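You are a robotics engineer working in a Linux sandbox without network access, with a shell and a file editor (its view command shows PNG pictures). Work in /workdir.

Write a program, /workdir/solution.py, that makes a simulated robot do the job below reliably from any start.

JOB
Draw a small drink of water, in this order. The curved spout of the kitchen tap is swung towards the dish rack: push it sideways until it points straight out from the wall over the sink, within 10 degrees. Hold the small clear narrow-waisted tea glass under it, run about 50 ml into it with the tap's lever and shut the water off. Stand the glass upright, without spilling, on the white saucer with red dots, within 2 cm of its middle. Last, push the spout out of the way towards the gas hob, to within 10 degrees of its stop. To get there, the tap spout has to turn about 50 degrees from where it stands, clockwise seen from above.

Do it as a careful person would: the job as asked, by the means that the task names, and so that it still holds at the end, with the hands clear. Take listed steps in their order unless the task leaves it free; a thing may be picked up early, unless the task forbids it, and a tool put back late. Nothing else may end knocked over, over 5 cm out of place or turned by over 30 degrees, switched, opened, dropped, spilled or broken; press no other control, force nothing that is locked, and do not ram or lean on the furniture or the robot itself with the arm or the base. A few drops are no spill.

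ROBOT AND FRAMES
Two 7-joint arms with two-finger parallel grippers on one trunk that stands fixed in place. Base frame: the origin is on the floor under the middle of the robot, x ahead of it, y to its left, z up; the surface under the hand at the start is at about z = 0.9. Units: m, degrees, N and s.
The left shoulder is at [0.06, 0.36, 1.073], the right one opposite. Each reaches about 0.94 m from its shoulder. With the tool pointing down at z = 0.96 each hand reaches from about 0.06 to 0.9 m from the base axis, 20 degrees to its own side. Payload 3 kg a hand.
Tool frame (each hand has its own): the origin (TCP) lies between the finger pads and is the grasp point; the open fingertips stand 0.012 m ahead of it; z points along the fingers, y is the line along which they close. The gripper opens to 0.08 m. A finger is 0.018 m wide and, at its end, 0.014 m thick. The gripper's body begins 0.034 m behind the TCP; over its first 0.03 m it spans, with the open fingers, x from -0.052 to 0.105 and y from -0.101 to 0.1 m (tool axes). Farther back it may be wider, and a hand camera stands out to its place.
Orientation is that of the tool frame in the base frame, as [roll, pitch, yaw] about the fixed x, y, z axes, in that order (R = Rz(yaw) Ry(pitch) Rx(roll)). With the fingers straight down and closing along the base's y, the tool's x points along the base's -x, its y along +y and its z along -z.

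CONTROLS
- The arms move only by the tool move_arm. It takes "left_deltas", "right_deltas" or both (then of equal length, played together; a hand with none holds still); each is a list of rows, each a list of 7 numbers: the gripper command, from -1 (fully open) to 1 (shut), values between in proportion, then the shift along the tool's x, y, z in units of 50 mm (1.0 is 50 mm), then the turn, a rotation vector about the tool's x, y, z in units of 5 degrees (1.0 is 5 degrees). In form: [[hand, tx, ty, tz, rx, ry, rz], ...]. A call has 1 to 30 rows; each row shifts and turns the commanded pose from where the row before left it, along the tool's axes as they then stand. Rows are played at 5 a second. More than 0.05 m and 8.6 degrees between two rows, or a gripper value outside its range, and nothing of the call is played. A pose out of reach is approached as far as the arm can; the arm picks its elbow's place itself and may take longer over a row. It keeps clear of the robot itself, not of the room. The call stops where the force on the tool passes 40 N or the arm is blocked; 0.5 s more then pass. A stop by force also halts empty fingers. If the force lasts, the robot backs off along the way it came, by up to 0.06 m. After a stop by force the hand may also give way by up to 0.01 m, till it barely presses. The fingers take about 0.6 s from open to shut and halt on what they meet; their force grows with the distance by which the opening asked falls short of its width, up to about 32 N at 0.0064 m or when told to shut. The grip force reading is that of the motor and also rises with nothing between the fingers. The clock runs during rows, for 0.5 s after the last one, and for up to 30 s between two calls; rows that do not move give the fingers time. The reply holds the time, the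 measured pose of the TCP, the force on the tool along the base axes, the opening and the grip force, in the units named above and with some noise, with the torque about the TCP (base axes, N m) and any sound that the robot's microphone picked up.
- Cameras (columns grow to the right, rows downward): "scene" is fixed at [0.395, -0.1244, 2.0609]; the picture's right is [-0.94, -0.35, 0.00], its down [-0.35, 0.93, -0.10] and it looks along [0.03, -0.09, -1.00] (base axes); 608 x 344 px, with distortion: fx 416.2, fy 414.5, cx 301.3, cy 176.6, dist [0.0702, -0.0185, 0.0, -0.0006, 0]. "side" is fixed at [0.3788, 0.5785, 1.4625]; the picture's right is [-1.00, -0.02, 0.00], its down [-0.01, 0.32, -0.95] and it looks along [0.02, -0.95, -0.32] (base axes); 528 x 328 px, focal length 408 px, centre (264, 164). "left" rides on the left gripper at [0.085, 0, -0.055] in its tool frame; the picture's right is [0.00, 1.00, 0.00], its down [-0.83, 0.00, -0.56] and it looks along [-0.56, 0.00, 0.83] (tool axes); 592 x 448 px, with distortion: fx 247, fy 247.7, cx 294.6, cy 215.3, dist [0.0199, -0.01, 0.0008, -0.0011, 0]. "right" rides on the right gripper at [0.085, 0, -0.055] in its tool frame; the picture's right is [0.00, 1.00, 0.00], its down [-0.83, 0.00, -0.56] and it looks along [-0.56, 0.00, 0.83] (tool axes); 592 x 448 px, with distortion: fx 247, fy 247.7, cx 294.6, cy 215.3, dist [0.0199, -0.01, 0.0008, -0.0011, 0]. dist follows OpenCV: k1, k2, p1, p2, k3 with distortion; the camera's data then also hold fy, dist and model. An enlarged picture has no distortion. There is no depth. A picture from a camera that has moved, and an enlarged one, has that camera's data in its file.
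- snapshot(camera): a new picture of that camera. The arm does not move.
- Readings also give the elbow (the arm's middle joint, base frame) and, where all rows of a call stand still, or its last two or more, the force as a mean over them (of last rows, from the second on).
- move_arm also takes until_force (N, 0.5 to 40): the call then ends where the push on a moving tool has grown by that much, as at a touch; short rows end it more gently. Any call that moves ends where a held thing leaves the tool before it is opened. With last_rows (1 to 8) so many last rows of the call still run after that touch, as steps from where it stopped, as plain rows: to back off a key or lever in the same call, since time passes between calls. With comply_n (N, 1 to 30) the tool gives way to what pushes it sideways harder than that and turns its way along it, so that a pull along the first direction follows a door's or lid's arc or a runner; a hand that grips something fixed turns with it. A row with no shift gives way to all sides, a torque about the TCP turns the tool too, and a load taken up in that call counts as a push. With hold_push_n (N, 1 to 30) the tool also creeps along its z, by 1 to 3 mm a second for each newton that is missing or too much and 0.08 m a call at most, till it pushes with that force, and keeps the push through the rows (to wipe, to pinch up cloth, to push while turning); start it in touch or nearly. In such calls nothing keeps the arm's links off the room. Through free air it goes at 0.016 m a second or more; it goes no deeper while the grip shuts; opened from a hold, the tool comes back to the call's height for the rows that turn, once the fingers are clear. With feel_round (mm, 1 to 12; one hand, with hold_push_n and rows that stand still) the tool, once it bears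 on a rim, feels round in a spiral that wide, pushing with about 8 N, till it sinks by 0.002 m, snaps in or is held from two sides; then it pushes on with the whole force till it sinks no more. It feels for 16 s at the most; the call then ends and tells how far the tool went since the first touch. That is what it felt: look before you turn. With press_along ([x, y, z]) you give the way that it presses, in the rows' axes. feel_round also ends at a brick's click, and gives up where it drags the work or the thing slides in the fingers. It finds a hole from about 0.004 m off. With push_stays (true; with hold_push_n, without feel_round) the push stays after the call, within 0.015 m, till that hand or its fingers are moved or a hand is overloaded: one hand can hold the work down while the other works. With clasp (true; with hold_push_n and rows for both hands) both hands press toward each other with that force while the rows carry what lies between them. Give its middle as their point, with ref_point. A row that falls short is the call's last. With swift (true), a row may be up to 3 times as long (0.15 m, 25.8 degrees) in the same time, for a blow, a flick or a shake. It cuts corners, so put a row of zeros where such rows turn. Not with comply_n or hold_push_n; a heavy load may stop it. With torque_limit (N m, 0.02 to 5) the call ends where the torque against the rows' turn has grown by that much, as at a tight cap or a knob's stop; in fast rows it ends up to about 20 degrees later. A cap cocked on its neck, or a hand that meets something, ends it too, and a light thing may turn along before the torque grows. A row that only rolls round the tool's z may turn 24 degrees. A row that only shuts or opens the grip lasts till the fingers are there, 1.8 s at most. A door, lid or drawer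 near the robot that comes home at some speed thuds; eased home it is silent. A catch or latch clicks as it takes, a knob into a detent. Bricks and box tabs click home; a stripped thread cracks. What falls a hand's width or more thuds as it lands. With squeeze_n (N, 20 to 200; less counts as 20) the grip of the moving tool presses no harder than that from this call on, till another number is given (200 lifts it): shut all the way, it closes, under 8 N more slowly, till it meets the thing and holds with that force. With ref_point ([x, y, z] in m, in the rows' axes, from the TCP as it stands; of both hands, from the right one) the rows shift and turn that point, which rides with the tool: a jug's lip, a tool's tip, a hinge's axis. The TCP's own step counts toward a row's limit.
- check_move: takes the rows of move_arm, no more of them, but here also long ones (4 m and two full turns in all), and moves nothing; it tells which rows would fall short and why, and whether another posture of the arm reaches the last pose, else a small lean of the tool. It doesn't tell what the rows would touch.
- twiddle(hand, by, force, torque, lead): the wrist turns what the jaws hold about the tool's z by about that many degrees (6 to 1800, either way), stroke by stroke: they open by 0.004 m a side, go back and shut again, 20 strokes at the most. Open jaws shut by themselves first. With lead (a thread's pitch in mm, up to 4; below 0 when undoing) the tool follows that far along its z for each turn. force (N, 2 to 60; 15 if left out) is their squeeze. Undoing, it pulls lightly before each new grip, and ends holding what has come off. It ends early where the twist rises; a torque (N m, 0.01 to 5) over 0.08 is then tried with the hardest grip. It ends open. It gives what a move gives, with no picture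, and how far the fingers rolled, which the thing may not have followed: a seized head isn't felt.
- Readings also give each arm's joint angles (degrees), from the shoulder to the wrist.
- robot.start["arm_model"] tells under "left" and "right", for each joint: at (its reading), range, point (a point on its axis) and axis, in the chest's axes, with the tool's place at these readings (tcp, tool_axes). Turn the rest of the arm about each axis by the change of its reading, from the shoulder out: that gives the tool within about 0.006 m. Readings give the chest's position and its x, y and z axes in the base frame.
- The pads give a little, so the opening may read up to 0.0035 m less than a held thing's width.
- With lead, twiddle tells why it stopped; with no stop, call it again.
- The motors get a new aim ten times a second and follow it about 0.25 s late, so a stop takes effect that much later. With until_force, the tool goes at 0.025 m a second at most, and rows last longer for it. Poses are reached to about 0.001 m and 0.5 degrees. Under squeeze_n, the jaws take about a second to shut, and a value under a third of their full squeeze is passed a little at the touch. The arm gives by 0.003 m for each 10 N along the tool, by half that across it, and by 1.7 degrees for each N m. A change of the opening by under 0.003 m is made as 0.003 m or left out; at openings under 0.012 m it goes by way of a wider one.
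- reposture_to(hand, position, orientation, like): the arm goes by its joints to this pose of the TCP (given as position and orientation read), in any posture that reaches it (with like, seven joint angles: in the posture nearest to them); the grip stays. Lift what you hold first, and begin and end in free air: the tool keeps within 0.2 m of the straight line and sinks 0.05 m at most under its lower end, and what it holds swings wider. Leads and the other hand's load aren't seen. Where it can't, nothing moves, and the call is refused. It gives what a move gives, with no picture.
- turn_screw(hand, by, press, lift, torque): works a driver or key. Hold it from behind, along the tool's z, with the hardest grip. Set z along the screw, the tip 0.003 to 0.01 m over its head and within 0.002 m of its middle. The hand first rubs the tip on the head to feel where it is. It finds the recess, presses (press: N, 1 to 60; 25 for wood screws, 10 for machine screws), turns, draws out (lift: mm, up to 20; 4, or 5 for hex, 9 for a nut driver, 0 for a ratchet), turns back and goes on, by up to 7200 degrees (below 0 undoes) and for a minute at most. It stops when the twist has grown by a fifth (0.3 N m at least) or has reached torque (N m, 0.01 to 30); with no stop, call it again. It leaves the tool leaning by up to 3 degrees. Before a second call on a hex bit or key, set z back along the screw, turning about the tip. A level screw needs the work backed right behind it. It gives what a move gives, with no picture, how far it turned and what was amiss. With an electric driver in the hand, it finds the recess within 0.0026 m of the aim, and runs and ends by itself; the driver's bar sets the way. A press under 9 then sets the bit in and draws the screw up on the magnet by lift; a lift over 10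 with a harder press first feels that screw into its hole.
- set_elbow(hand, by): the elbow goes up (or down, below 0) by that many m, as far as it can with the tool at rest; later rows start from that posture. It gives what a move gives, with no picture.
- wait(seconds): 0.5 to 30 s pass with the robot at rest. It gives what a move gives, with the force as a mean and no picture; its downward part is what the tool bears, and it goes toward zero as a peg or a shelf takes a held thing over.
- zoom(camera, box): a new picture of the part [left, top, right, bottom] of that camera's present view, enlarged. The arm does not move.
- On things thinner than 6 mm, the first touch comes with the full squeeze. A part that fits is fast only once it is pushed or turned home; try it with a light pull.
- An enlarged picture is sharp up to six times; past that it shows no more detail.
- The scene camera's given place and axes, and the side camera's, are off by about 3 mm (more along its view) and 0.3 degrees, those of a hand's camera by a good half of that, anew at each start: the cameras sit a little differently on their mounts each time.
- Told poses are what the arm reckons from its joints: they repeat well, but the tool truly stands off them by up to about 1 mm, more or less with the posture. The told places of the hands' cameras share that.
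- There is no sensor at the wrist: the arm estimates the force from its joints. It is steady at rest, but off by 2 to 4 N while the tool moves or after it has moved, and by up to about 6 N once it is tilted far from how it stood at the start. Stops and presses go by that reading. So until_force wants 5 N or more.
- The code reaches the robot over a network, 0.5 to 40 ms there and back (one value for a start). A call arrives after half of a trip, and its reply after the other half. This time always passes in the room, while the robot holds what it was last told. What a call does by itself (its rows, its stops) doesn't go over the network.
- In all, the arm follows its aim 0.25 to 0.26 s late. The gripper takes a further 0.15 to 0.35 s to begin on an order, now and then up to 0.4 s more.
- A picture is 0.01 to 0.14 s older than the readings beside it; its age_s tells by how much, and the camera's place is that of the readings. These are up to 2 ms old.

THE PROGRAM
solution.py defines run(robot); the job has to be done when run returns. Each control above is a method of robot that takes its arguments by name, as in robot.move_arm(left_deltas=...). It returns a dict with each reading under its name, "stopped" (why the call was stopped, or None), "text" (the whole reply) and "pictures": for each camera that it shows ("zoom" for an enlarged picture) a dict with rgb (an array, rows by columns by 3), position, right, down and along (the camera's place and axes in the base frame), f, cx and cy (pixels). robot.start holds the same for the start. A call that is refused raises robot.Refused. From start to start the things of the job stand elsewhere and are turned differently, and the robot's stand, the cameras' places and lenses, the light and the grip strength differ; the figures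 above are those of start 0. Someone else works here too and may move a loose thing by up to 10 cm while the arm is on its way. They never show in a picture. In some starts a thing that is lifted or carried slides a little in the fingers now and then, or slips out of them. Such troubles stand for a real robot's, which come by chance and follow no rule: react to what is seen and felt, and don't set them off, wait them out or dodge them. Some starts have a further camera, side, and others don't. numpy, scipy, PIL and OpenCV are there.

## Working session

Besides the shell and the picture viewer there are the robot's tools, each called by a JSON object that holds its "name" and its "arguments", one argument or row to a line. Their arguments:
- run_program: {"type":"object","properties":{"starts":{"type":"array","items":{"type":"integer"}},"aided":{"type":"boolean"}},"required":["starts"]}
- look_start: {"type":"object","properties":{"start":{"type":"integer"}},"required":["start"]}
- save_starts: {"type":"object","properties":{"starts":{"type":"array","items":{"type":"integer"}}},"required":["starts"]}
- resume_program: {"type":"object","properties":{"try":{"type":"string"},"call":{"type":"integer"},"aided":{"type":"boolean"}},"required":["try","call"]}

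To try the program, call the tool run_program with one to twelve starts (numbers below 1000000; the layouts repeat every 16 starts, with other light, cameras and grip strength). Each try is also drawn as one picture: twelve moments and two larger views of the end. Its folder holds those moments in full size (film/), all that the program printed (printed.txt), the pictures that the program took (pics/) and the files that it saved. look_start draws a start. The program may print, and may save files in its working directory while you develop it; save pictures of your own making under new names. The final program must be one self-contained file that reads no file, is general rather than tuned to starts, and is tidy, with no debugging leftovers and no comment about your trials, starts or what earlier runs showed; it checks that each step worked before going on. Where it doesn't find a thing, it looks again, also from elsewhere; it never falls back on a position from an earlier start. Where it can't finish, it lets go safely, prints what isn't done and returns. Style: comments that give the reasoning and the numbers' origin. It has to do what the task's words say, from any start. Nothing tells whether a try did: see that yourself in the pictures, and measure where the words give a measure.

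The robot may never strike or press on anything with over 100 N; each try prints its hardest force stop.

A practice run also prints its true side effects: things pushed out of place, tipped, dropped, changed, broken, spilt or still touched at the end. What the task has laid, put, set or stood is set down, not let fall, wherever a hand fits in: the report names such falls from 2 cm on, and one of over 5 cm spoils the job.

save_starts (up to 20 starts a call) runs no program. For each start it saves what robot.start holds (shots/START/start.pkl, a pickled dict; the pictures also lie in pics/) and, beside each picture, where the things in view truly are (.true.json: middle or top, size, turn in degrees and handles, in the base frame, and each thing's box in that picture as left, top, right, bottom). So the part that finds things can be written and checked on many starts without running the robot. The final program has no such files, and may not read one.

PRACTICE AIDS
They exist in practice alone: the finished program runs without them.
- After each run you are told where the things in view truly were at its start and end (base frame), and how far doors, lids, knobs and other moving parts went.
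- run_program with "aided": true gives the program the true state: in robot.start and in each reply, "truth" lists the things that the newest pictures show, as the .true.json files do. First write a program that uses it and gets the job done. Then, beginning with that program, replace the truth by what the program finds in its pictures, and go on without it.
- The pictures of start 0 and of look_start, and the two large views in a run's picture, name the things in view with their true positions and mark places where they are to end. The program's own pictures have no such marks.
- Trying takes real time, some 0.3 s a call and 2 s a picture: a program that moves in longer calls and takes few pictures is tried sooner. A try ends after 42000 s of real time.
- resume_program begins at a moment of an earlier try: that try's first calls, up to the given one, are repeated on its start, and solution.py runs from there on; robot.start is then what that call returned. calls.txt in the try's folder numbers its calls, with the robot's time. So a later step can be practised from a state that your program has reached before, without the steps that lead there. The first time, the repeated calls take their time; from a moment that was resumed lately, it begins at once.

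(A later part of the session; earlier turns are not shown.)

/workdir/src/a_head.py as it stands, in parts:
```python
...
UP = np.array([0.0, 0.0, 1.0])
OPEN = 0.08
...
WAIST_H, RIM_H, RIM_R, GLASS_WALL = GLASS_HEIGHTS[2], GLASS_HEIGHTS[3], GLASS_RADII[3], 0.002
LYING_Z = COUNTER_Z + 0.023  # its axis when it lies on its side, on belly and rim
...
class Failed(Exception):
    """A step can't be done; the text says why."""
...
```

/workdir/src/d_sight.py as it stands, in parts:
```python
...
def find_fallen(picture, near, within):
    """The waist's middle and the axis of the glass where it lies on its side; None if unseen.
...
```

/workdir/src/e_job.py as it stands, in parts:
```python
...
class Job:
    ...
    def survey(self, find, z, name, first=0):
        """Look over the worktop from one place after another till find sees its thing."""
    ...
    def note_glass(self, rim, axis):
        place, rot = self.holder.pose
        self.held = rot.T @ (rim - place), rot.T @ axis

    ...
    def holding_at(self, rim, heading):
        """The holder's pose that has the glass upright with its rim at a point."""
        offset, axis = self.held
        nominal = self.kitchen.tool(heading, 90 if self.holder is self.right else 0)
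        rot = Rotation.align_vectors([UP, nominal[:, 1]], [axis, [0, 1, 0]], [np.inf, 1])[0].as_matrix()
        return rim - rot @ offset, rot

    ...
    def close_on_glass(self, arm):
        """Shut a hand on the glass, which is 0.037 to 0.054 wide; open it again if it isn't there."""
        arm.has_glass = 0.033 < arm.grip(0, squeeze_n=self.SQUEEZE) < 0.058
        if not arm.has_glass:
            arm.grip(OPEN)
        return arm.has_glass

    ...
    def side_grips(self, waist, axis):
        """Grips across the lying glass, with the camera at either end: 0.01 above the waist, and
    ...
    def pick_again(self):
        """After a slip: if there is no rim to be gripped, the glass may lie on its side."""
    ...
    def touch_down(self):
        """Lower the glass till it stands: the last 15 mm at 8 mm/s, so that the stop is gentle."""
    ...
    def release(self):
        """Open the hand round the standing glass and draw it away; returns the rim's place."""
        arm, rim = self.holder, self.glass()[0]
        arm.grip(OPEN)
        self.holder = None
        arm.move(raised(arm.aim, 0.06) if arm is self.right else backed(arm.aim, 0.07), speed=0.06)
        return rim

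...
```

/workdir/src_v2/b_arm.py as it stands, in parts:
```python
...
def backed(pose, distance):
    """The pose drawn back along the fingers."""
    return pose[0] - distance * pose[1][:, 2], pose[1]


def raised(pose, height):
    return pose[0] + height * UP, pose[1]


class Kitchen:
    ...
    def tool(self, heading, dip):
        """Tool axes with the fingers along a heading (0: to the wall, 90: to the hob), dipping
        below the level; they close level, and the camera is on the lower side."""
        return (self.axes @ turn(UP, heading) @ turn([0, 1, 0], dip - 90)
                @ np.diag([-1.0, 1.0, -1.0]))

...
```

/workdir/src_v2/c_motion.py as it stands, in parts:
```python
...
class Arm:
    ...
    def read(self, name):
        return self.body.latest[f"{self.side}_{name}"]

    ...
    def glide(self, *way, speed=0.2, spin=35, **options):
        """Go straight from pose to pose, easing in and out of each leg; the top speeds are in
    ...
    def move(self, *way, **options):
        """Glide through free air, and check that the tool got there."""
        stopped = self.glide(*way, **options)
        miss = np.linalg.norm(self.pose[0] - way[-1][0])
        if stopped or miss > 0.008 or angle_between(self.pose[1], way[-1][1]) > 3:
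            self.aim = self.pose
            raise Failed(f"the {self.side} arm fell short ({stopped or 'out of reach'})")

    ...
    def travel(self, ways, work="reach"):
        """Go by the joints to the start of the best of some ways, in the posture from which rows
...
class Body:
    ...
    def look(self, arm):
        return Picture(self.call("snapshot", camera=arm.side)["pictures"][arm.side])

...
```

```bash
cd /workdir && cat src/b_arm.py src/c_motion.py
```

```text
# ---------------------------------------------------------------- geometry

def turn(axis, degrees):
    return Rotation.from_rotvec(np.radians(degrees) * np.asarray(axis, float)).as_matrix()


def angle_between(a, b):
    return np.degrees(Rotation.from_matrix(a.T @ b).magnitude())


def blend(a, b, shares):
    """Poses on the straight way from pose a to pose b."""
    spin = Rotation.from_matrix(a[1].T @ b[1]).as_rotvec()
    return [(a[0] + s * (b[0] - a[0]), a[1] @ Rotation.from_rotvec(s * spin).as_matrix())
            for s in shares]


def backed(pose, distance):
    """The pose drawn back along the fingers."""
    return pose[0] - distance * pose[1][:, 2], pose[1]


def raised(pose, height):
    return pose[0] + height * UP, pose[1]


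class Kitchen:
    """The kitchen's frame in the base frame, and what stands in the arms' way."""

    def __init__(self, tap_xy, yaw):
        self.origin = np.array([*tap_xy, 0.0])
        self.axes = turn(UP, yaw)
        self.spout_angle = None

    def at(self, x, y, z):
        return self.origin + self.axes @ [x, y, z]

    def local(self, points):
        return (points - self.origin) @ self.axes

    def tool(self, heading, dip):
        """Tool axes with the fingers along a heading (0: to the wall, 90: to the hob), dipping
        below the level; they close level, and the camera is on the lower side."""
        return (self.axes @ turn(UP, heading) @ turn([0, 1, 0], dip - 90)
                @ np.diag([-1.0, 1.0, -1.0]))

    def on_spout(self, angle, reach, z):
        """A point in the spout's plane; angle 0 is straight out, the rack's side is positive."""
        a = np.radians(angle)
        return self.at(-reach * np.cos(a), -reach * np.sin(a), z)

    def tap_balls(self):
        """The tap as balls: column, half-round arch, sleeve and lever."""
        line = [(0.0, z) for z in np.arange(0.92, 1.11, 0.02)]
        line += [(0.084 * (1 - np.cos(a)), 1.115 + 0.084 * np.sin(a)) for a in np.linspace(0, 3, 14)]
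        line += [(0.170, 1.11), (0.174, 1.09), (0.177, 1.07), (0.180, 1.055)]
        points = [self.on_spout(self.spout_angle, *p) for p in line]
        points += [self.at(-0.012 - 0.088 * s, -0.066 - 0.008 * s, 0.96 + 0.014 * s)
                   for s in np.linspace(0, 1, 6)]
        return np.array(points), np.r_[[0.026] * 3, [0.013] * (len(line) - 7), [0.017] * 4, [0.007] * 6]

    def clearance(self, points, radii, working):
        """Free space round each ball (..., 3) to the furniture."""
        p = self.local(points)
        free = np.full(p.shape[:-1], np.inf)
        for box in FURNITURE if working else [*FURNITURE, WORKTOP]:
            outside = p - np.clip(p, box[::2], box[1::2])
            free = np.minimum(free, np.einsum("...i,...i", outside, outside))
        free = np.sqrt(free)
        # The counter is open over the sink and ends at its front edge.
        in_sink = SINK_R - np.linalg.norm(p[..., :2] - SINK_XY, axis=-1)
        past_edge = np.maximum(in_sink, FRONT_X - p[..., 0]).clip(0)
        return np.minimum(free, np.hypot(past_edge, (p[..., 2] - COUNTER_Z).clip(0))) - radii


def gaps(points, radii, others, other_radii):
    """Free space round each ball (..., M, 3) to the nearest of some other balls (..., K, 3)."""
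    squares = ((points ** 2).sum(-1)[..., None] + (others ** 2).sum(-1)[..., None, :]
               - 2 * points @ np.swapaxes(others, -1, -2))
    return (np.sqrt(np.maximum(squares, 0)) - other_radii).min(-1) - radii


class Chain:
    """One arm's kinematics, from robot.start, for many postures at once (rows of q, radians)."""

    # The hand as balls (x, y, z, radius in the tool frame): the open fingers, the body (0.2 wide,
    # from 0.034 behind the TCP), its corners, the camera, the block opposite it and the last link.
    HAND = np.array([(0, y, z, 0.013) for y in (-0.047, 0.047) for z in (0.0, -0.02)]
                    + [(0, y, z, r) for y in np.linspace(-0.078, 0.078, 5)
                       for z, r in ((-0.056, 0.024), (-0.08, 0.028))]
                    + [(x, y, -0.09, 0.018) for x in (-0.015, 0.015) for y in (-0.087, 0.087)]
                    + [(0.085, 0, -0.055, 0.025), (0.06, 0, -0.09, 0.02), (-0.037, 0, -0.058, 0.018)]
                    + [(0, 0, -0.125, 0.05)] + [(0, 0, z, 0.046) for z in (-0.16, -0.2, -0.24)])
    FINGERS = 4
    # Links, wrist first: 5 + 7 balls of wrist and forearm, 2 of the elbow, 9 from there down.
    RADII = np.r_[HAND[:, 3], [0.05] * 5, [0.04] * 3, [0.06] * 4, [0.065] * 2, [0.06] * 4,
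                  [0.065] * 2, [0.075] * 3]
    MOVING = len(RADII) - 5

    def __init__(self, start, side):
        model = start["arm_model"][side]
        chest, chest_axes = np.array(start["chest position"]), np.array(start["chest axes"])
        self.q0 = np.radians(model["at"])
        self.low, self.high = np.radians(model["range"]).T
        self.points = chest + np.array(model["point"]) @ chest_axes
        axes = np.array(model["axis"]) @ chest_axes
        self.axes = axes / np.linalg.norm(axes, axis=1, keepdims=True)
        self.cross = np.cross(np.eye(3), self.axes[:, None, :])
        self.tcp = chest + np.array(model["tcp"]) @ chest_axes
        self.tool = Rotation.from_matrix((np.array(model["tool_axes"]) @ chest_axes).T).as_matrix()

    def forward(self, q):
        """TCP, tool axes, and each joint's point and axis."""
        rot, shift = np.tile(np.eye(3), (len(q), 1, 1)), np.zeros((len(q), 3))
        points, axes = [], []
        for point, axis, cross, angle in zip(self.points, self.axes, self.cross, (q - self.q0).T):
            points.append(rot @ point + shift)
            axes.append(rot @ axis)
            angle = angle[:, None, None]
            rot = rot @ (np.eye(3) + np.sin(angle) * cross + (1 - np.cos(angle)) * (cross @ cross))
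            shift = points[-1] - rot @ point
        return rot @ self.tcp + shift, rot @ self.tool, np.stack(points, 1), np.stack(axes, 1)

    def step(self, q, place, rot):
        """The least joint motion towards a pose, which is how the robot follows rows too.
        Returns the new postures and the error before the step (0.3 m count as a radian)."""
        tcp, tool, points, axes = self.forward(q)
        spin = Rotation.from_matrix(rot @ tool.transpose(0, 2, 1)).as_rotvec()
        error = np.c_[place - tcp, 0.3 * spin]
        jac_t = np.concatenate([np.cross(axes, tcp[:, None] - points), 0.3 * axes], 2)
        normal = jac_t.transpose(0, 2, 1) @ jac_t + 2e-5 * np.eye(6)
        change = (jac_t @ np.linalg.solve(normal, error[..., None]))[..., 0]
        change /= np.maximum(1, np.abs(change).max(1, keepdims=True) / 0.4)
        return np.clip(q + change, self.low, self.high), np.linalg.norm(error, axis=1)

    def postures(self, pose, near):
        """Postures that reach a pose: one near the given one, the others with the elbow all round."""
        rng = np.random.default_rng(0)
        middle = (self.low + self.high) / 2
        q = np.vstack([near, near + rng.normal(0, 0.35, (40, 7)),
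                       middle + (self.high - self.low) * rng.uniform(-0.35, 0.35, (80, 7))])
        for _ in range(25):
            q, error = self.step(q, *pose)
        q = q[error < 1e-3]
        return q[np.sort(np.unique(np.round(q / 0.15), axis=0, return_index=True)[1])]

    def follow(self, q, way):
        """The postures (steps, N, 7) through which rows along a way lead, and the worst miss."""
        trace, miss = [q], np.zeros(len(q))
        for a, b in zip(way, way[1:]):
            count = int(max(np.linalg.norm(b[0] - a[0]) / 0.02, angle_between(a[1], b[1]) / 4)) + 1
            for pose in blend(a, b, np.arange(1, count + 1) / count):
                for _ in range(3):
                    q, error = self.step(q, *pose)
                trace.append(q)
                miss = np.maximum(miss, error)
        return np.array(trace), miss

    def balls(self, q):
        """Ball middles that cover the arm; the links' sizes are those of this make of arm."""
        tcp, tool, points, axes = self.forward(q)
        shoulder, upper, elbow, wrist = (points[:, i] for i in (1, 2, 3, 4))
        back = axes[:, 4] * np.sign((axes[:, 4] * (elbow - wrist)).sum(1, keepdims=True))
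        links = [wrist + s * axes[:, 5] for s in (-0.04, 0, 0.04, 0.085)]
        links += [(wrist + tcp - 0.207 * tool[:, :, 2]) / 2]
        links += [wrist + 0.075 * axes[:, 5] + s * back for s in (0.07, 0.13, 0.19)]
        links += [wrist + s * back for s in (0.2, 0.26, 0.32, 0.38)]
        links += [elbow + s * axes[:, 3] for s in (-0.055, 0.055)]
        links += [shoulder + s * (upper - shoulder) for s in (1, 0.8, 0.55, 0.3)]
        links += [shoulder + s * axes[:, 1] for s in (-0.06, 0.06)]
        links += [shoulder - s * UP for s in (0.1, 0.2, 0.3)]
        hand = tcp[:, None] + self.HAND[:, :3] @ tool.transpose(0, 2, 1)
        return np.concatenate([hand, np.stack(links, 1)], 1)

    def margin(self, q):
        """Degrees to the nearest joint limit."""
        return np.degrees(np.minimum(q - self.low, self.high - q).min(-1))


# ---------------------------------------------------------------- moving

class Arm:
    """One arm: its readings, its rows, and the choice of postures that keep clear."""

    def __init__(self, body, side):
        self.body, self.side = body, side
        self.chain = Chain(body.robot.start, side)
        self.opening = min(self.read("grip_width"), OPEN)
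        self.aim = self.pose
        self.trail = []  # the postures of the last travel
        self.rng = np.random.default_rng(0)
        self.has_glass = False

    def read(self, name):
        return self.body.latest[f"{self.side}_{name}"]

    @property
    def pose(self):
        return (np.array(self.read("position"), float),
                Rotation.from_euler("xyz", self.read("orientation"), degrees=True).as_matrix())

    @property
    def q(self):
        return np.radians(self.read("joint angles"))

    def play(self, poses, **options):
        """One row to each pose. Rows count from the commanded pose, so that is tracked here."""
        grip = float(np.clip(1 - 2 * self.opening / OPEN, -1, 1))
        for first in range(0, len(poses), 30):
            rows = []
            for place, rot in poses[first:first + 30]:
                spin = Rotation.from_matrix(self.aim[1].T @ rot).as_rotvec()
                rows.append([grip, *(self.aim[1].T @ (place - self.aim[0]) / 0.05).tolist(),
                             *(np.degrees(spin) / 5).tolist()])
                self.aim = place, rot
            reply = self.body.call("move_arm", **{self.side + "_deltas": rows}, **options)
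            if reply["stopped"]:
                if self.has_glass:  # if it has slipped out, the jaws take a second to show that
                    self.body.call("wait", seconds=1)
                self.aim = self.pose
                return reply["stopped"]
        return None

    def glide(self, *way, speed=0.2, spin=35, **options):
        """Go straight from pose to pose, easing in and out of each leg; the top speeds are in
        m/s and degrees/s. Returns why the arm was stopped, or None."""
        poses, last = [], self.aim
        for pose in way:
            seconds = max(np.linalg.norm(pose[0] - last[0]) / speed,
                          angle_between(last[1], pose[1]) / spin)
            count = int(seconds * np.pi / 2 * 5) + 1
            poses += blend(last, pose, (1 - np.cos(np.pi * np.arange(1, count + 1) / count)) / 2)
            last = pose
        return self.play(poses, **options)

    def move(self, *way, **options):
        """Glide through free air, and check that the tool got there."""
        stopped = self.glide(*way, **options)
        miss = np.linalg.norm(self.pose[0] - way[-1][0])
        if stopped or miss > 0.008 or angle_between(self.pose[1], way[-1][1]) > 3:
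            self.aim = self.pose
            raise Failed(f"the {self.side} arm fell short ({stopped or 'out of reach'})")

    def grip(self, opening, **options):
        self.opening, self.has_glass = opening, False
        self.play([self.aim] * 2, **options)
        return self.read("grip_width")

    def room(self, q, work=None):
        """The free space round each ball of the arm in each posture. At any work the fingers may touch
        things and the hand may go down among them. "spout" leaves out the tap, which turns along,
        and "handover" the other hand, which is met closer than the balls can tell."""
        chain, kitchen = self.chain, self.body.kitchen
        balls = chain.balls(q.reshape(-1, 7))
        tcp, _, joints, _ = chain.forward(q.reshape(-1, 7))
        part = slice(chain.FINGERS if work else 0, chain.MOVING)
        hand = slice(0, len(chain.HAND) + 5)
        other = self.body.right if self is self.body.left else self.body.left
        theirs = slice(hand.stop if work == "handover" else 0, None)
        free = [kitchen.clearance(balls[:, part], chain.RADII[part], bool(work)),
                gaps(balls[:, part], chain.RADII[part],
                     other.chain.balls(other.q[None])[0, theirs], chain.RADII[theirs]),
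                gaps(balls[:, hand], chain.RADII[hand], balls[:, -9:], chain.RADII[-9:]),
                # Asked to hold its elbow lower than the tool, the robot picks a posture of its own.
                joints[:, 3, 2:] - tcp[:, 2:] - 0.01]
        if work != "spout":
            free.append(gaps(balls[:, part], chain.RADII[part], *kitchen.tap_balls()))
        return np.hstack(free).reshape(*q.shape[:-1], -1)

    def clearance(self, q, work=None):
        return self.room(q, work).min(-1)

    def rate(self, q, way, work):
        """How good each posture is to follow a way from: its worst clearance, or its worst joint
        margin with 6 degrees worth 1 cm. More than 3 cm and 18 degrees count for little."""
        trace, miss = self.chain.follow(q, way)
        margin = self.chain.margin(trace).min(0) / 600
        worst = np.minimum(self.clearance(trace, work).min(0), margin)
        score = np.minimum(worst, 0.03) + 0.1 * np.minimum(margin, 0.06)
        return np.where((miss < 0.002) & (worst > 0.003), score, -1)

    def choose(self, ways, work="reach"):
        """The best of some ways that rows can follow from the present posture; None if none is."""
        scores = [self.rate(self.q[None], [self.aim, *way], work)[0] - 0.0002 * rank
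                  for rank, way in enumerate(ways)]
        return ways[np.argmax(scores)] if max(scores) > 0 else None

    def route(self, goal):
        """Joint stations from here to a posture: straight if that is clear, else by a detour."""
        here = self.q
        # Each ball is to keep 2.5 cm, or nearly as much room as it has at its tighter end.
        wanted = np.minimum(self.room(np.array([here, goal])).min(0) - 0.003, 0.025)
        shares = np.linspace(0, 1, 16)[:, None, None]

        def lack(via):
            legs = np.vstack([here + shares * (via - here), via + shares * (goal - via)])
            return np.maximum(wanted - self.room(legs), 0).max(2).sum(0)

        middle, spread = (here + goal) / 2, np.full(7, 0.4)
        if lack(middle[None])[0] == 0:
            return [goal]
        # Draw stations at random, and draw again round the best of them.
        best, best_cost = None, np.inf
        for attempt in range(8):
            via = self.rng.normal(middle, spread, (50, 7))
            via = via.clip(self.chain.low + 0.15, self.chain.high - 0.15)
            short = lack(via)
            cost = np.linalg.norm(via - here, axis=1) + np.linalg.norm(via - goal, axis=1) + 30 * short
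            clear_cost = np.where(short == 0, cost, np.inf)
            if clear_cost.min() < best_cost:
                best, best_cost = via[clear_cost.argmin()], clear_cost.min()
            if best is not None and attempt >= 2:
                return [best, goal]
            elite = via[np.argsort(cost)[:8]]
            middle, spread = elite.mean(0), elite.std(0) + 0.05
        return None

    def travel(self, ways, work="reach"):
        """Go by the joints to the start of the best of some ways, in the posture from which rows
        follow it best, and return that way. Rows alone would let the elbow drift into the room."""
        if self.clearance(self.q) < 0.012:
            self.draw_back()
        options = []
        for rank, way in enumerate(ways):
            q = self.chain.postures(way[0], self.q)
            if len(q):
                score = self.rate(q, way, work)
                price = 0.003 * np.linalg.norm(q - self.q, axis=1) + 0.0002 * rank
                good = (score > 0) & (self.clearance(q) > 0.003)
                options += [(s, goal, way) for s, goal in zip((score - price)[good], q[good])]
        options.sort(key=lambda option: -option[0])
        self.trail = [self.q]
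        for attempt in range(3):
            for _, goal, way in options[:8]:
                if self.take_posture(goal):
                    self.move(way[0])
                    return way
            if not (options and self.draw_back()):
                break
        raise NoWay(f"the {self.side} arm finds no clear way")

    def take_posture(self, goal):
        """Go to a posture by the joints, planning anew if the arm leaves the checked line.
        Returns the success."""
        for attempt in range(3):
            stations = self.route(goal)
            if stations is None:
                break
            if all(self.swing(station) for station in stations):
                return True
        return False

    def retrace(self):
        """Go back through the postures of the last travel, as far as the way is still clear."""
        for goal in self.trail[::-1]:
            self.take_posture(goal)

    def draw_back(self):
        """Joint moves swing the hand wide, so from a tight place rows first take it away from the
        wall, or down from elbow height, on a way that brings it no closer to anything near.
        Returns whether there was one."""
        (place, rot), axes = self.aim, self.body.kitchen.axes
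        shifts = [(-0.06, 0, -0.1), (0, 0, -0.1)] if place[2] > 1.28 else []
        shifts += [(-0.1, y, 0.07) for y in (0, -0.05, 0.05)] + [(-0.08, 0, 0), (0, 0, 0.07)]
        for shift in shifts:
            goal = place + axes @ shift, rot
            trace, miss = self.chain.follow(self.q[None], [self.aim, goal])
            room = self.room(trace[:, 0])
            if miss[0] < 0.002 and (room > np.minimum(room[0] - 0.002, 0.012)).all():
                self.move(goal)
                return True
        return False

    def swing(self, goal):
        """A joint move, in stages of 45 degrees at most so that it stays on the checked line.
        Returns False if a stage was refused or ended in another posture than asked."""
        here = self.q
        count = int(np.abs(goal - here).max() / np.radians(45)) + 1
        for q in here + np.arange(1, count + 1)[:, None] / count * (goal - here):
            place, rot = (part[0] for part in self.chain.forward(q[None])[:2])
            try:
                reply = self.body.call(
                    "reposture_to", hand=self.side, like=np.degrees(q).tolist(),
                    position=place.tolist(),
                    orientation=Rotation.from_matrix(rot).as_euler("xyz", degrees=True).tolist())
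            except self.body.robot.Refused:
                return False
            self.aim = self.pose
            if reply["stopped"]:
                raise Failed(f"the {self.side} arm was stopped ({reply['stopped']})")
            if np.abs(self.q - q).max() > np.radians(8):
                return False
        self.trail.append(goal)
        return True


class Body:
    """The robot with its newest readings."""

    def __init__(self, robot):
        self.robot, self.latest = robot, robot.start
        self.kitchen = None
        self.left, self.right = Arm(self, "left"), Arm(self, "right")

    def call(self, name, **arguments):
        reply = getattr(self.robot, name)(**arguments)
        if "left_position" in reply:
            self.latest = reply
        for arm in (self.left, self.right):
            if arm.has_glass and arm.read("grip_width") < 0.03:
                arm.has_glass, arm.aim = False, arm.pose
                raise Dropped("the glass slipped out of the fingers")
        return reply

    def look(self, arm):
        return Picture(self.call("snapshot", camera=arm.side)["pictures"][arm.side])

    def look_closer(self, arm, point, times):
        """An enlarged picture round a point."""
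        picture = self.look(arm)
        size = np.array(picture.grey.shape[::-1])
        half = size / (2 * times)
        middle = np.clip(picture.project(point), half, size - half)
        box = np.r_[middle - half, middle + half].astype(int).tolist()
        return Picture(self.call("zoom", camera=arm.side, box=box)["pictures"]["zoom"])
```

```bash
cd /workdir && cat src/d_sight.py; cat t75.py; cat x_tip0.py x_tip2.py
```

```text
# ---------------------------------------------------------------- seeing

def circle(count):
    """Unit vectors all round the level."""
    angles = np.arange(count) * 2 * np.pi / count
    return np.c_[np.cos(angles), np.sin(angles), np.zeros(count)]


class Picture:
    """A picture with its camera. The kitchen is mostly grey, so dividing by the median colour
    takes out the camera's brightness and colour cast."""

    def __init__(self, data):
        rgb = np.asarray(data["rgb"], np.float32) + 1
        self.rgb = rgb / np.median(rgb[::4, ::4], axis=(0, 1)).astype(np.float32)
        self.grey = self.rgb.mean(2)
        self.place = np.array(data["position"], float)
        self.axes = np.array([data["right"], data["down"], data["along"]], float)
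        self.lens = np.array([[data["f"], 0, data["cx"] - 0.5],
                              [0, data.get("fy") or data["f"], data["cy"] - 0.5], [0, 0, 1]])
        self.dist = np.zeros(5) if data.get("dist") is None else np.array(data["dist"], float)

    def project(self, points):
        """Pixels (..., 2) of points (..., 3); what is out of the lens's field gets -1."""
        x, y, z = np.moveaxis((points - self.place) @ self.axes.T, -1, 0)
        x, y = x / np.maximum(z, 1e-6), y / np.maximum(z, 1e-6)
        k1, k2, p1, p2, k3 = self.dist
        r2 = x * x + y * y
        scale = 1 + r2 * (k1 + r2 * (k2 + r2 * k3))
        bent = np.stack([x * scale + 2 * p1 * x * y + p2 * (r2 + 2 * x * x),
                         y * scale + 2 * p2 * x * y + p1 * (r2 + 2 * y * y)], -1)
        return np.where((r2 < 3.5)[..., None], bent * np.diag(self.lens)[:2] + self.lens[:2, 2], -1)

    def rays(self, pixels):
        pixels = np.array(pixels, float).reshape(-1, 1, 2)
        flat = cv2.undistortPoints(pixels, self.lens, self.dist)[:, 0]
        rays = np.c_[flat, np.ones(len(flat))] @ self.axes
        return rays / np.linalg.norm(rays, axis=1, keepdims=True)

    def on_level(self, pixels, z):
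        rays = self.rays(pixels)
        return self.place + rays * (z - self.place[2]) / np.minimum(rays[:, 2:], -1e-6)

    def sample(self, image, points, outside=0.0):
        """The values of an image of this picture's size at a grid of points (rows, columns, 3)."""
        return cv2.remap(image, self.project(points).astype(np.float32), None, cv2.INTER_LINEAR,
                         borderValue=(outside,) * 4)

    def tint(self, red, green, blue):
        """A weighted sum of the colours, as a share of the brightness (damped in the dark)."""
        return self.rgb @ np.float32([red, green, blue]) / (self.grey + 0.3)


def level_grid(middle, half, step, z):
    """Points of a level square; rows run along x and columns along y."""
    offsets = np.arange(-half, half + step / 2, step)
    x, y = np.meshgrid(middle[0] + offsets, middle[1] + offsets, indexing="ij")
    return np.dstack([x, y, np.full(x.shape, z)])


def ring_kernel(radius, step):
    """A soft ring that sums to one, and the outward directions on it."""
    offsets = level_grid((0, 0), (round(radius / step) + 3) * step, step, 0)
    distance = np.linalg.norm(offsets, axis=2)
    ring = np.exp(-((distance - radius) / step) ** 2 / 2)
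    return np.float32(ring / ring.sum()), np.float32(offsets / np.maximum(distance, step)[..., None])


def find_yaw(pictures):
    """The kitchen's yaw: most level lines in it (sill, hob, rack, counter) run along or across
    the wall. A level line's direction doesn't depend on its height."""
    angles, weights = [], []
    for picture in pictures:
        # The hand's own straight edges fill the picture's lowest 40%.
        top = np.uint8(np.clip(picture.grey[:int(0.6 * len(picture.grey))] * 110, 0, 255))
        lines = cv2.createLineSegmentDetector().detect(top)[0]
        if lines is not None:
            first, second = lines[:, 0, :2], lines[:, 0, 2:]
            normals = np.cross(picture.rays(first), picture.rays(second))
            angles += list(np.degrees(np.arctan2(normals[:, 1], normals[:, 0])))
            weights += list(np.minimum(np.linalg.norm(first - second, axis=1), 120) ** 2)
    if not angles:
        return None
    yaws = np.arange(-45, 45, 0.05)
    off = (np.array(angles) - yaws[:, None] + 45) % 90 - 45
    return yaws[(np.exp(-(off / 0.7) ** 2 / 2) @ weights).argmax()]


def find_sink(pictures):
    """The middle of the round sink, whose wall is darker than the counter; None if unseen."""
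    step = 0.004
    grid = level_grid((0.55, 0), 0.75, step, SINK_Z)
    ring, outward = ring_kernel(SINK_R, step)
    shades = [np.log(cv2.GaussianBlur(picture.grey, (0, 0), 0.8)) for picture in pictures]
    votes = 0
    for picture, shade in zip(pictures, shades):
        slope = np.nan_to_num(np.gradient(picture.sample(shade, grid, np.nan)))
        slope /= np.hypot(*slope) + 0.02  # a faint edge counts nearly as much as a strong one
        votes += sum(cv2.filter2D(slope[i], -1, ring * outward[..., i]) for i in (0, 1))
    middle = grid[np.unravel_index(votes.argmax(), votes.shape)]
    # Refine on the steepest brightening along 90 spokes.
    spokes, radii, edge = circle(90), SINK_R + np.arange(-0.012, 0.012, 0.0005), []
    for picture, shade in zip(pictures, shades):
        points = middle + radii[:, None] * spokes[:, None]
        rise = np.nan_to_num(np.gradient(picture.sample(shade, points, np.nan), axis=1))
        rise = cv2.blur(rise, (5, 1))
        edge += [row[r.argmax(), :2] for row, r in zip(points, rise) if r.max() > 0.005]
    if len(edge) < 30:
        return None
    fit = least_squares(lambda c: np.linalg.norm(edge - c, axis=1) - SINK_R, middle[:2],
                        loss="cauchy", f_scale=0.001)
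    return fit.x if (np.abs(fit.fun) < 0.003).sum() >= 30 else None


def find_spout(picture, kitchen):
    """The spout's angle: where the mint sleeve fills its outline best. None if unseen."""
    mint = np.float32((picture.tint(-1, 1, 0) > 0.1) & (picture.tint(-1, 0, 1) > 0)
                      & (picture.tint(0, 1, -1) > 0.03))
    angles = np.arange(-70, 80, 0.25)
    axis = np.array([[kitchen.on_spout(a, reach, z) for reach, z in np.linspace(*SLEEVE, 9)[1:-1]]
                     for a in angles])
    across = np.cross(axis - picture.place, (axis[:, -1] - axis[:, 0])[:, None])
    across /= np.linalg.norm(across, axis=2, keepdims=True)
    # The weight falls off to the sides, so that the best angle is the one that centres the sleeve.
    shares = np.linspace(-1.3, 1.3, 14)
    weights = np.cos(shares / 1.4 * np.pi / 2)
    filled = sum(w * picture.sample(mint, axis + s * SLEEVE_R * across).mean(1)
                 for s, w in zip(shares, weights)) / weights.sum()
    best = filled.max()
    return angles[filled > 0.9 * best].mean() if best > 0.5 else None


def gold_lines(picture):
    """How much each pixel lies on a thin golden line; wide yellow or brown things drop out."""
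    # Blue counts as grey, or else white dots on the blue cloth would stand out as golden.
    gold = np.maximum(np.minimum(picture.tint(0, 1, -1), picture.tint(0.7, 0, -0.7)), 0)
    width = int(picture.lens[0, 0] / 22) | 1  # the gilding's 2 mm at 0.045 m, its nearest
    gold = cv2.GaussianBlur(gold, (0, 0), 0.6)
    return cv2.morphologyEx(gold, cv2.MORPH_TOPHAT, np.ones((width, width)))


def find_rim(picture, near, within):
    """The middle of the glass's gilt rim on the level of a point near it. None if unseen."""
    step = 0.001
    grid = level_grid(near, within + RIM_R + 0.01, step, near[2])
    gold = np.clip(picture.sample(gold_lines(picture), grid) / 0.06, 0, 1)
    # A ring of gold with none just inside or outside it.
    on, inside, outside = (cv2.filter2D(gold, -1, ring_kernel(RIM_R + d, step)[0])
                           for d in (0, -0.007, 0.007))
    score = np.where(np.abs(grid - near).max(2) < within, on - (inside + outside) / 2, 0)
    best = np.unravel_index(score.argmax(), score.shape)
    return grid[best] if score[best] > 0.22 else None  # seen from below, only its near half shows


def fit_rim(picture, guesses):
    """The rim's middle and the glass's axis in space, from a close picture and some guesses at the
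    middle: the rim's known size gives its distance, and its oval gives its tilt. None if unseen."""
    # The line's core, however strong it is there; the grain of a picture stays under 0.05.
    lines = gold_lines(picture)
    pixels = np.argwhere(lines > np.maximum(0.05, 0.6 * cv2.dilate(lines, np.ones((5, 5)))))[:, ::-1]
    if len(pixels) < 40:
        return None
    gold, ring = KDTree(pixels), RIM_R * circle(600)

    def lean(x):
        return Rotation.from_rotvec([*x[3:] / RIM_R, 0])

    def outline(x, guess):
        return picture.project(guess + x[:3] + lean(x).apply(ring))

    def misses(x, guess, close):
        """From the gold to the outline and back, which also holds when the rim is seen edge-on.
        A flat oval fits as well from below as from above, and only the second can be."""
        line = outline(x, guess)
        under = min((picture.place - guess - x[:3]) @ lean(x).apply(UP), 0)
        return np.r_[KDTree(line).query(close)[0], gold.query(line[::6])[0], 1e6 * under]

    best, best_score = None, 0
    # A wide gate finds a rim that has slid, a narrow one keeps out what is golden behind it.
    for gates, guess in product(([0.003, 0.002], [0.012, 0.005, 0.002]), guesses):
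        x = np.zeros(5)
        pixels_per_m = picture.lens[0, 0] / ((guess - picture.place) @ picture.axes[2])
        for gate in np.array(gates) * pixels_per_m:
            close = pixels[KDTree(outline(x, guess)).query(pixels)[0] < gate]
            if len(close) < 40:
                break
            x = least_squares(misses, x, args=(guess, close), loss="soft_l1", f_scale=gate / 4,
                              x_scale=0.002, ftol=1e-4, max_nfev=20).x
        else:
            # Most of the outline has to lie on gold, and it is to explain as much gold as it can.
            line = outline(x, guess)
            cover = (gold.query(line)[0] < 2).mean()
            score = cover * (KDTree(line).query(close)[0] < gate / 2 + 1).sum()
            if (cover > 0.65 and score > best_score and np.linalg.norm(x[:3]) < 0.03
                    and lean(x).magnitude() < np.radians(35)):
                best, best_score = (guess + x[:3], lean(x).apply(UP)), score
    return best


def lying_outline(picture, waists, axis, margin=0.0):
    """The way round the glass lying at each of some places, as the camera sees it and widened by a
    margin: a flank, the rim's outer half, the other flank and the foot's outer half."""
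    view = waists - picture.place
    across = np.cross(axis, view)
    across /= np.linalg.norm(across, axis=1, keepdims=True)
    onward = np.cross(axis, across) * np.sign(view @ axis)[:, None]  # shows as farther along the axis
    heights, half = np.linspace(0, RIM_H, 14), circle(12)[1:6, :2]
    flank = np.c_[heights, np.interp(heights, GLASS_HEIGHTS, GLASS_RADII) + margin, np.zeros(14)]
    shape = np.vstack([flank, np.c_[[RIM_H + margin] * 5, RIM_R * half],
                       flank[::-1] * [1, -1, 1], np.c_[[-margin] * 5, -GLASS_RADII[0] * half]])
    frames = np.stack([np.broadcast_to(axis, view.shape), across, onward], 1)
    return waists[:, None] + (shape - [WAIST_H, 0, 0]) @ frames


def find_fallen(picture, near, within):
    """The waist's middle and the axis of the glass where it lies on its side; None if unseen.
    Edges are to run along its outline, with few just outside, and its rim's top is to be golden."""
    # An edge points at twice its angle, so that a line's two sides add up; all that stand out of
    # the grain count alike.
    down, right = np.gradient(cv2.GaussianBlur(np.log(picture.grey), (0, 0), 0.8))
    edges = np.dstack([right ** 2 - down ** 2, 2 * right * down])
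    edges /= np.linalg.norm(edges, axis=2, keepdims=True) + 0.008 ** 2
    lines = np.clip(gold_lines(picture) / 0.03 - 1, 0, 1)
    pixels_per_m = picture.lens[0, 0] / (picture.place[2] - near[2])
    waist, yaw = near, 0
    for half, step, turns in ((within, 0.004, range(0, 360, 10)), (0.005, 0.0015, range(-8, 9, 2))):
        waists, scores = level_grid(waist, half, step, near[2]).reshape(-1, 3), []
        soft = cv2.GaussianBlur(edges, (0, 0), 0.5 * step * pixels_per_m)
        busy = np.linalg.norm(soft, axis=2)
        gold = cv2.dilate(lines, np.ones([int(0.004 * pixels_per_m) | 1] * 2))
        for axis, side, _ in (turn(UP, yaw + angle).T for angle in turns):
            outline = lying_outline(picture, waists, axis)
            along = np.angle(np.gradient(picture.project(outline) @ [1, 1j], axis=1))
            on = -(picture.sample(soft, outline) @ [1, 1j] * np.exp(-2j * along)).real
            off = picture.sample(busy, lying_outline(picture, waists, axis, 0.008), 1.0)
            top = (RIM_H - WAIST_H) * axis + RIM_R * circle(12)[:7] @ [side, UP, axis]
            scores.append((on - off / 2).mean(1) * picture.sample(gold, waists[:, None] + top).mean(1))
        best_turn, best_place = np.unravel_index(np.argmax(scores), np.shape(scores))
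        if np.max(scores) < 0.04:  # the counter's edges and the rack reach 0.03
            return None
        waist, yaw = waists[best_place], yaw + turns[best_turn]
    return waist, turn(UP, yaw)[:, 0]


def find_saucer(picture, near, within):
    """The saucer's middle, from the ring of six red dots on it. None if unseen."""
    red = np.uint8(picture.tint(1, -1, 0) > 0.22)
    _, _, stats, pixels = cv2.connectedComponentsWithStats(red)
    if len(pixels) < 3:
        return None
    dots = picture.on_level(pixels[1:], DOTS_Z)
    # A dot is about 0.01 m across; the red jar and the spoons are far larger.
    sizes = np.sqrt(stats[1:, 4]) * ((dots - picture.place) @ picture.axes[2]) / picture.lens[0, 0]
    dots = dots[(sizes > 0.003) & (sizes < 0.016) & (np.abs(dots - near).max(1) < within + DOTS_R), :2]
    best, best_score = None, 3
    for first in dots:
        for second in dots[np.abs(np.linalg.norm(dots - first, axis=1) - DOTS_R) < 0.005]:
            # Two neighbours on a ring of six form an even triangle with its middle.
            middle = first + turn(UP, 60)[:2, :2] @ (second - first)
            ring = [middle + turn(UP, a)[:2, :2] @ (first - middle) for a in range(0, 360, 60)]
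            on_ring = dots[np.linalg.norm(dots[:, None] - ring, axis=2).min(1) < 0.006]
            # It takes four dots to find the saucer, but two to confirm it where it was: the glass
            # hides some and glints wash out others.
            score = len(on_ring) + 1.5 * (np.linalg.norm(middle - near[:2]) < 0.01)
            if score > best_score:
                best, best_score = (middle, on_ring), score
    if best is None:
        return None
    middle, on_ring = best
    fit = least_squares(lambda c: np.linalg.norm(on_ring - c, axis=1) - DOTS_R, middle)
    return np.array([*fit.x, COUNTER_Z])


def unroll_glass(picture, rim, axis):
    """The near half of the glass's inner wall: a row for each of LEVELS, a column each 2 degrees."""
    foot = rim - RIM_H * axis
    side = np.cross(axis, picture.place - foot)
    side /= np.linalg.norm(side)
    angles = np.radians(np.arange(-50, 51, 2))[:, None]
    spokes = np.cos(angles) * np.cross(side, axis) + np.sin(angles) * side
    radii = np.interp(LEVELS, GLASS_HEIGHTS, GLASS_RADII) - GLASS_WALL
    points = foot + LEVELS[:, None, None] * axis + radii[:, None, None] * spokes
    return picture.sample(cv2.GaussianBlur(picture.rgb, (0, 0), 0.7), points, 1.0)


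def rising_level(before, after):
    """The water's level from two unrolled views while it rises; None if nothing stirs. Clear water
    hardly shows, but seen from below all that changes lies under the surface's near edge. The
    median round the wall leaves out the stream, drops and glints."""
    gain = np.median(after / before, axis=(0, 1))
    change = np.median(np.abs(after - gain * before).mean(2), axis=1)
    stirred = change > 3 * np.percentile(change, 15) + 0.015
    band = np.nonzero(stirred[2:] & stirred[1:-1] & stirred[:-2])[0]
    return LEVELS[band[-1] + 2] if len(band) else None


def millilitres(level):
    """What the glass holds up to a level."""
    heights = np.linspace(EMPTY_LEVEL, level, 50)
    radii = np.interp(heights, GLASS_HEIGHTS, GLASS_RADII) - GLASS_WALL
    return GAUGE * 1e6 * np.pi * np.mean(radii ** 2) * (level - EMPTY_LEVEL)
import sys,time,io,contextlib,traceback
import numpy as np
from mock import Mock
src=''.join(open('src/'+f).read() for f in('a_head.py','b_arm.py','d_sight.py','c_motion.py','e_job.py'))
rng=np.random.default_rng(int(sys.argv[1])); ok=n=0; t0=time.time()
while time.time()-t0<330:
    i=n%16
    ns={}; exec(src,ns); m=Mock(i,ns); th=m.th; UP=ns['UP']; T=np.array(th['tap spout']['pivot'][:2]); g=np.array(th['tea glass']['centre'][:2])
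    ns['Body'].look=lambda s,*a:None
    j=ns['Job'](m); k=j.kitchen=j.body.kitchen=ns['Kitchen'](T,0); k.spout_angle=0; j.first_place=np.r_[g,0.9]
    while True:
        yaw=rng.uniform(0,360); a=ns['turn'](UP,yaw)[:,0]; w=np.r_[g+rng.normal(0,0.025,2),0.923]+0.05*a
        if np.allclose(k.clearance(np.array([w+0.036*a,w,w-0.05*a]),0,True),0.023): break
    ns['find_fallen']=lambda *x:(w,a); n+=1
    j.park_left(); ns['find_saucer']=lambda *x:np.r_[th['tea saucer']['centre'][:2],0.9]
    try: j.stand_glass_up(); j.kitchen.spout_angle=0; ok+=1
    except ns['Failed'] as e: print(i,np.round(k.local(w)[:2],2),round(yaw),'holding' if j.holder else 'free',flush=True)
print(ok,'of',n)


def _tip(self):
    """Practice only: lay the glass on its side somewhere on the worktop."""
    k, right = self.kitchen, self.right
    rng = np.random.default_rng(int(np.asarray(self.body.robot.start['pictures']['right']['rgb']).sum()))
    saucer = self.survey(find_saucer, DOTS_Z, 'saucer')
    self.pick_glass()
    for _ in range(200):
        spot = self.first_place + np.r_[rng.uniform(-0.05, 0.05, 2), 0]
        way = turn(UP, rng.uniform(0, 360))[:, 0]
        mid = k.local(spot + 0.03 * way)
        if np.linalg.norm(spot + 0.03 * way - saucer) < 0.11 or mid[0] > -0.29 or np.linalg.norm(mid[:2] - SINK_XY) < SINK_R + 0.07 or (mid[0] < -0.44 and mid[1] > -0.45) or mid[1] < -0.6:
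            continue
        side = np.cross(UP, way); lean = turn(side, 42)
        heading = np.degrees(np.arctan2(way[1], way[0])) + rng.choice([0, 180])
        up = self.holding_at(spot + (RIM_H + 0.03) * UP, heading)
        foot = spot + 0.03 * UP
        down = (foot + lean @ (up[0] - foot) - 0.013 * UP, lean @ up[1])
        if right.choose([[up, down, raised(down, 0.1)]]) is not None:
            right.move(up, speed=0.1); right.move(down, speed=0.05)
            right.grip(OPEN); self.holder = None
            self.body.call('wait', seconds=1)
            right.move(raised(right.aim, 0.1))
            self.body.call('wait', seconds=2)
            return
    raise Failed('no tipping way')


_ptl = Job.pass_to_left
def _once(self):
    Job.pass_to_left = _ptl
    pg = self.pick_glass; sv = self.survey
    self.pick_glass = lambda: None; self.survey = lambda *a: self._saucer
    try: _tip(self)
    finally: del self.pick_glass, self.survey
    self.holder = self.right
    raise Dropped('tipped for practice')
Job.pass_to_left = _once
_cs = Job.centre_spout
def _cs2(self):
    _cs(self); self._saucer = self.survey(find_saucer, DOTS_Z, 'saucer')
Job.centre_spout = _cs2
_wrap('find_fallen', lambda r, a: r)
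```

```bash
cd /workdir && sed -n 220,296p src/e_job.py; cat src/dbg.py; ls runs | tail -30
```

```text
                continue
            if not right.glide(way[1], speed=0.06, until_force=15):
                right.play(way[2:-1])
            right.move(backed(right.aim, 0.07), speed=0.1)
            self.see_spout()
        if abs(kitchen.spout_angle - goal) > 6:
            raise Failed(f"the spout stands {kitchen.spout_angle - goal:.0f} degrees off")

    def pick_glass(self, rim=None):
        """Take the glass from where it stands, in a posture that can also bring it to the left."""
        for attempt in range(5):
            if rim is None:
                rim = self.survey(find_rim, COUNTER_Z + RIM_H, "the glass", first=attempt // 2)
            ways = []
            for dip in self.DIPS:
                meeting = self.rim_grip(self.kitchen.at(*self.MEETING), self.RIGHT_HEADING, dip)
                for heading in (30, 0, 60, 90, -30, 120, -60, 150, -90):
                    grip = self.rim_grip(rim, heading, dip)
                    ways.append([raised(grip, 0.07), grip, raised(grip, 0.05), meeting])
            rim, taken = self.take_by_rim(rim, self.right.travel(ways))
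            if taken:
                self.first_place = np.r_[rim[:2], COUNTER_Z]
                self.right.move(raised(self.right.aim, 0.05), speed=0.06)
                self.check_hold()
                return
        raise Failed("the glass can't be gripped")

    def side_grips(self, waist, axis):
        """Grips across the lying glass, with the camera at either end: 0.01 above the waist, and
        4 mm short of the axis so that the rim clears the palm. They lean towards the rim, so that
        the hand comes from a little above once the glass is upright."""
        x, y, _ = -axis @ self.kitchen.axes
        heading = np.degrees(np.arctan2(y, x))
        return [backed((waist + 0.01 * axis, self.kitchen.tool(heading, dip) @ turn(UP, roll)), 0.004)
                for roll in (0, 180) for dip in (70, 78)]

    def stand_glass_up(self):
        """Take the fallen glass from above, turn it upright and stand it on the counter."""
        kitchen, right, seen = self.kitchen, self.right, None
        self.saucer = self.survey(find_saucer, DOTS_Z, "the saucer")
        for attempt in range(4):
            waist, axis = seen or self.survey(find_fallen, LYING_Z, "the glass", first=attempt)
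            right.grip(OPEN)
            above, grip = right.travel([[raised(g, 0.1), g] for g in self.side_grips(waist, axis)])
            seen = find_fallen(self.body.look(right), waist, 0.05)
            if seen is None or np.linalg.norm(seen[0] - waist) > 0.005 or seen[1] @ axis < 0.99:
                continue
            if not right.glide(grip, speed=0.04, until_force=10) and self.close_on_glass(right):
                break
            right.move(above, speed=0.08)
            seen = None
        else:
            raise Failed("the fallen glass can't be gripped")
        self.holder, self.filled = right, False
        self.note_glass(waist + (RIM_H - WAIST_H) * axis, axis)
        right.move(above, speed=0.06)
        # A camera that ends up under the hand needs a spot where it can hang in the sink.
        edge = SINK_XY + (SINK_R + 0.035) * circle(12)[7:10, :2]
        spots = [self.first_place, *(kitchen.at(x, y, COUNTER_Z) for x, y in edge)]
        right.travel([[self.holding_at(spot + (RIM_H + h) * UP, heading) for h in (0.14, 0.002)]
                      for spot in spots if self.off_saucer(spot) > SAUCER_R + RIM_R
                      for heading in range(0, 360, 30)])
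        self.touch_down()
        self.release()

    def pick_again(self):
        """After a slip: if there is no rim to be gripped, the glass may lie on its side."""
        try:
            self.pick_glass()
        except Failed:
            if self.holder:
                raise
            self.stand_glass_up()
            self.pick_glass()

    def pass_to_left(self):
        kitchen, left, right = self.kitchen, self.left, self.right


np.set_printoptions(precision=4,suppress=True,linewidth=170)
_call=Body.call
_say=print
def print(*a):
    with open('log.txt','a') as f: _say(*a,file=f)
    if a and str(a[0]).startswith(('Trouble','Not done','  MOVED','STOP')): _say(*a)
TRUTH={}; NOW=[0]; PHASE=['']
def _logged(self,name,**a):
    try: r=_call(self,name,**a)
    except self.robot.Refused as e: print('STOP refused',name,e,a.get('like')); raise
    self.n=getattr(self,'n',0)+1; NOW[0]=r.get('t',NOW[0])
    if self.n==1:
        for t in self.robot.start.get('truth',[]): TRUTH[t['name']]=t
    for t in r.get('truth',[]):
        o=TRUTH.get(t['name'])
        if o and t['name'] not in('tea glass','tap spout','kitchen tap lever','serving spoon','yoghurt tub','blue patterned glass') and np.linalg.norm(np.array(o['centre'])-t['centre'])>0.004: print('  MOVED',t['name'],o['centre'],t['centre'])
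        TRUTH[t['name']]=t
    g=[t for t in r.get('truth',[]) if t['name']=='tea glass']
    if g and 'left_position' in r:
        c=np.array(g[0]['centre']); hold=[x for x in (self.left,self.right) if x.has_glass and x.opening==0]
        now=(hold[0].side,hold[0].pose[1].T@(c-hold[0].pose[0])) if hold else ('free',c)
        last=getattr(self,'rel',None)
        if last and last[0]==now[0] and np.linalg.norm(last[1]-now[1])>0.004: print('  MOVED #%d'%self.n,PHASE[0],now[0],np.round((now[1]-last[1])*1000),'tilt',g[0]['tilt'])
        self.rel=now
    if name in('move_arm','reposture_to'):
        h=a.get('hand') or ('left' if 'left_deltas' in a else 'right')
        extra=[l for l in r['text'].split('\n') if l and not l.startswith(('left_','right_','chest','t:','stops so','left joints','right joints','stopped'))]
        g=[t for t in r.get('truth',[]) if t['name']=='tea glass']
        print('#%d'%self.n,r['t'],name[:4],h[0],r[h+'_position'],'F',r[h+'_ft_force'],'w',r[h+'_grip_width'],r[h+'_finger_force'],'q',[round(x) for x in r[h+'_joint angles']],('dq %.1f'%np.abs(np.array(a['like'])-r[h+'_joint angles']).max()) if 'like' in a else '',(g[0]['centre'],g[0]['tilt']) if g else '',r['stopped'] or '',extra or '')
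        if 'like' in a and np.abs(np.array(a['like'])-r[h+'_joint angles']).max()>6: print('STOP deviates #%d'%self.n,np.round(a['like']))
        if r['stopped'] and 'as much as was asked' not in r['stopped'] or extra: print('STOP #%d'%self.n,r['stopped'],extra)
    return r
Body.call=_logged
def tr(name):
    for k,t in TRUTH.items():
        if name in k: return t
    return {}
def _wrap(name,show):
    f=globals()[name]
    def g(*a,**k):
        r=f(*a,**k); t=show(r,a)
        if not isinstance(t,str): print('  ',name,str(t).replace('array','').replace('np.float64',''),'%.2f'%getattr(globals()[name],'score',0))
        return r
    globals()[name]=g
def _e(v,name,dz=0):
    if v is None: return None
    t=tr(name)
    return (np.round(v,4),'err',np.round((v-t['centre']-[0,0,dz])*1000,1)) if t else np.round(v,4)
_wrap('fit_rim',lambda r,a:r and (_e(r[0],'tea glass',0.0425),'tilt %.1f'%np.degrees(np.arccos(r[1][2])),tr('tea glass').get('tilt')))
_wrap('find_saucer',lambda r,a:_e(r,'saucer',-0.008))
_wrap('find_spout',lambda r,a:(r,tr('spout').get('now')))
_wrap('rising_level',lambda r,a:(NOW[0],r and float(round(r,4)),r and float(round(millilitres(r),1)),tr('lever').get('now')))
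_wrap('find_rim',lambda r,a:_e(r,'tea glass',0.0425) if a[2]<0.02 or a[2]>0.2 else '')
_wrap('find_sink',lambda r,a:r)
_wrap('find_yaw',lambda r,a:r)
for _n in ('find_kitchen','park_left','swing_spout','pick_glass','pass_to_left','fill_glass','pass_to_right','serve','touch_down','release','hover_over_saucer','clear_spout','shut_water'):
    def _mk(n):
        f=getattr(Job,n)
        def g(self,*a,**k):
            print('==',n); PHASE[0]=n; return f(self,*a,**k)
        setattr(Job,n,g)
    _mk(_n)
import json as _json
_init=Picture.__init__
def _pinit(self,data):
    _init(self,data); self.key=[list(map(float,data['position'])),data.get('age_s')]; self.sum=int(np.asarray(data['rgb']).sum())
Picture.__init__=_pinit
def _rec(name):
    f=globals()[name]
    def g(p,*a):
        with open('sight.jsonl','a') as o:
            o.write(_json.dumps(dict(f=name,key=p.key,sum=p.sum,place=p.place.tolist(),args=[np.asarray(x).tolist() for x in a],t=NOW[0],glass=tr('tea glass'),saucer=tr('saucer'),lever=tr('lever').get('now')))+'\n')
        r=f(p,*a); return r
    globals()[name]=g
for _n in ('find_rim','fit_rim','find_saucer','unroll_glass'): _rec(_n)
040_start132
040_start133
040_start134
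040_start135
040_start136
040_start137
040_start138
040_start139
041_start1001
041_start10154
041_start11171
041_start12188
041_start2018
041_start3035
041_start4052
041_start5069
041_start6086
041_start7103
041_start8120
041_start9137
042_start200
042_start201
042_start202
042_start203
042_start204
042_start205
043_start202
043_start203
043_start204
043_start6086
```

```bash
cd /workdir && cp src/e_job.py e_job_variant2.bak && python3 - <<'E'
s=open('src/e_job.py').read()
a=s.index('    def side_grips(self, waist, axis):'); b=s.index('    def pick_again(self):')
new='''    def side_grips(self, waist, axis):
        """Grips across the lying glass: 0.01 above the waist, and 4 mm short of the axis so that
        the rim clears the palm. They lean towards the rim, and the camera is on that side, so that
        hand and camera clear the counter once the glass is upright."""
        x, y, _ = -axis @ self.kitchen.axes
        heading = np.degrees(np.arctan2(y, x))
        return [backed((waist + 0.01 * axis, self.kitchen.tool(heading, dip)), 0.004)
                for dip in (70, 78)]

    def stand_glass_up(self):
        """Take the fallen glass from above, turn it upright and stand it where it first stood."""
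        right, seen = self.right, None
        for attempt in range(4):
            waist, axis = seen or self.survey(find_fallen, LYING_Z, "the glass", first=attempt)
            right.grip(OPEN)
            above, grip = right.travel([[raised(g, 0.1), g] for g in self.side_grips(waist, axis)])
            seen = find_fallen(self.body.look(right), waist, 0.05)
            if seen is None or np.linalg.norm(seen[0] - waist) > 0.005 or seen[1] @ axis < 0.99:
                continue
            if not right.glide(grip, speed=0.04, until_force=10) and self.close_on_glass(right):
                break
            right.move(above, speed=0.08)
            seen = None
        else:
            raise Failed("the fallen glass can't be gripped")
        self.holder, self.filled = right, False
        self.note_glass(waist + (RIM_H - WAIST_H) * axis, axis)
        right.move(above, speed=0.06)
        rim = self.first_place + RIM_H * UP
        right.travel([[self.holding_at(rim + h * UP, heading) for h in (0.09, 0.002)]
                      for heading in range(0, 360, 30)])
        self.touch_down()
        self.release()

'''
open('src/e_job.py','w').write(s[:a]+new+s[b:])
E
ls runs/043_start204; (python3 t75.py 1 > /tmp/m1.txt 2>&1 & python3 t75.py 2 > /tmp/m2.txt 2>&1; wait); tail -qn1 /tmp/m1.txt /tmp/m2.txt; grep -c holding /tmp/m1.txt /tmp/m2.txt
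```

```text
calls.txt
film
film.png
log.txt
pics
printed.txt
sight.jsonl
solution.py
229 of 348
225 of 363
/tmp/m1.txt:0
/tmp/m2.txt:0
```

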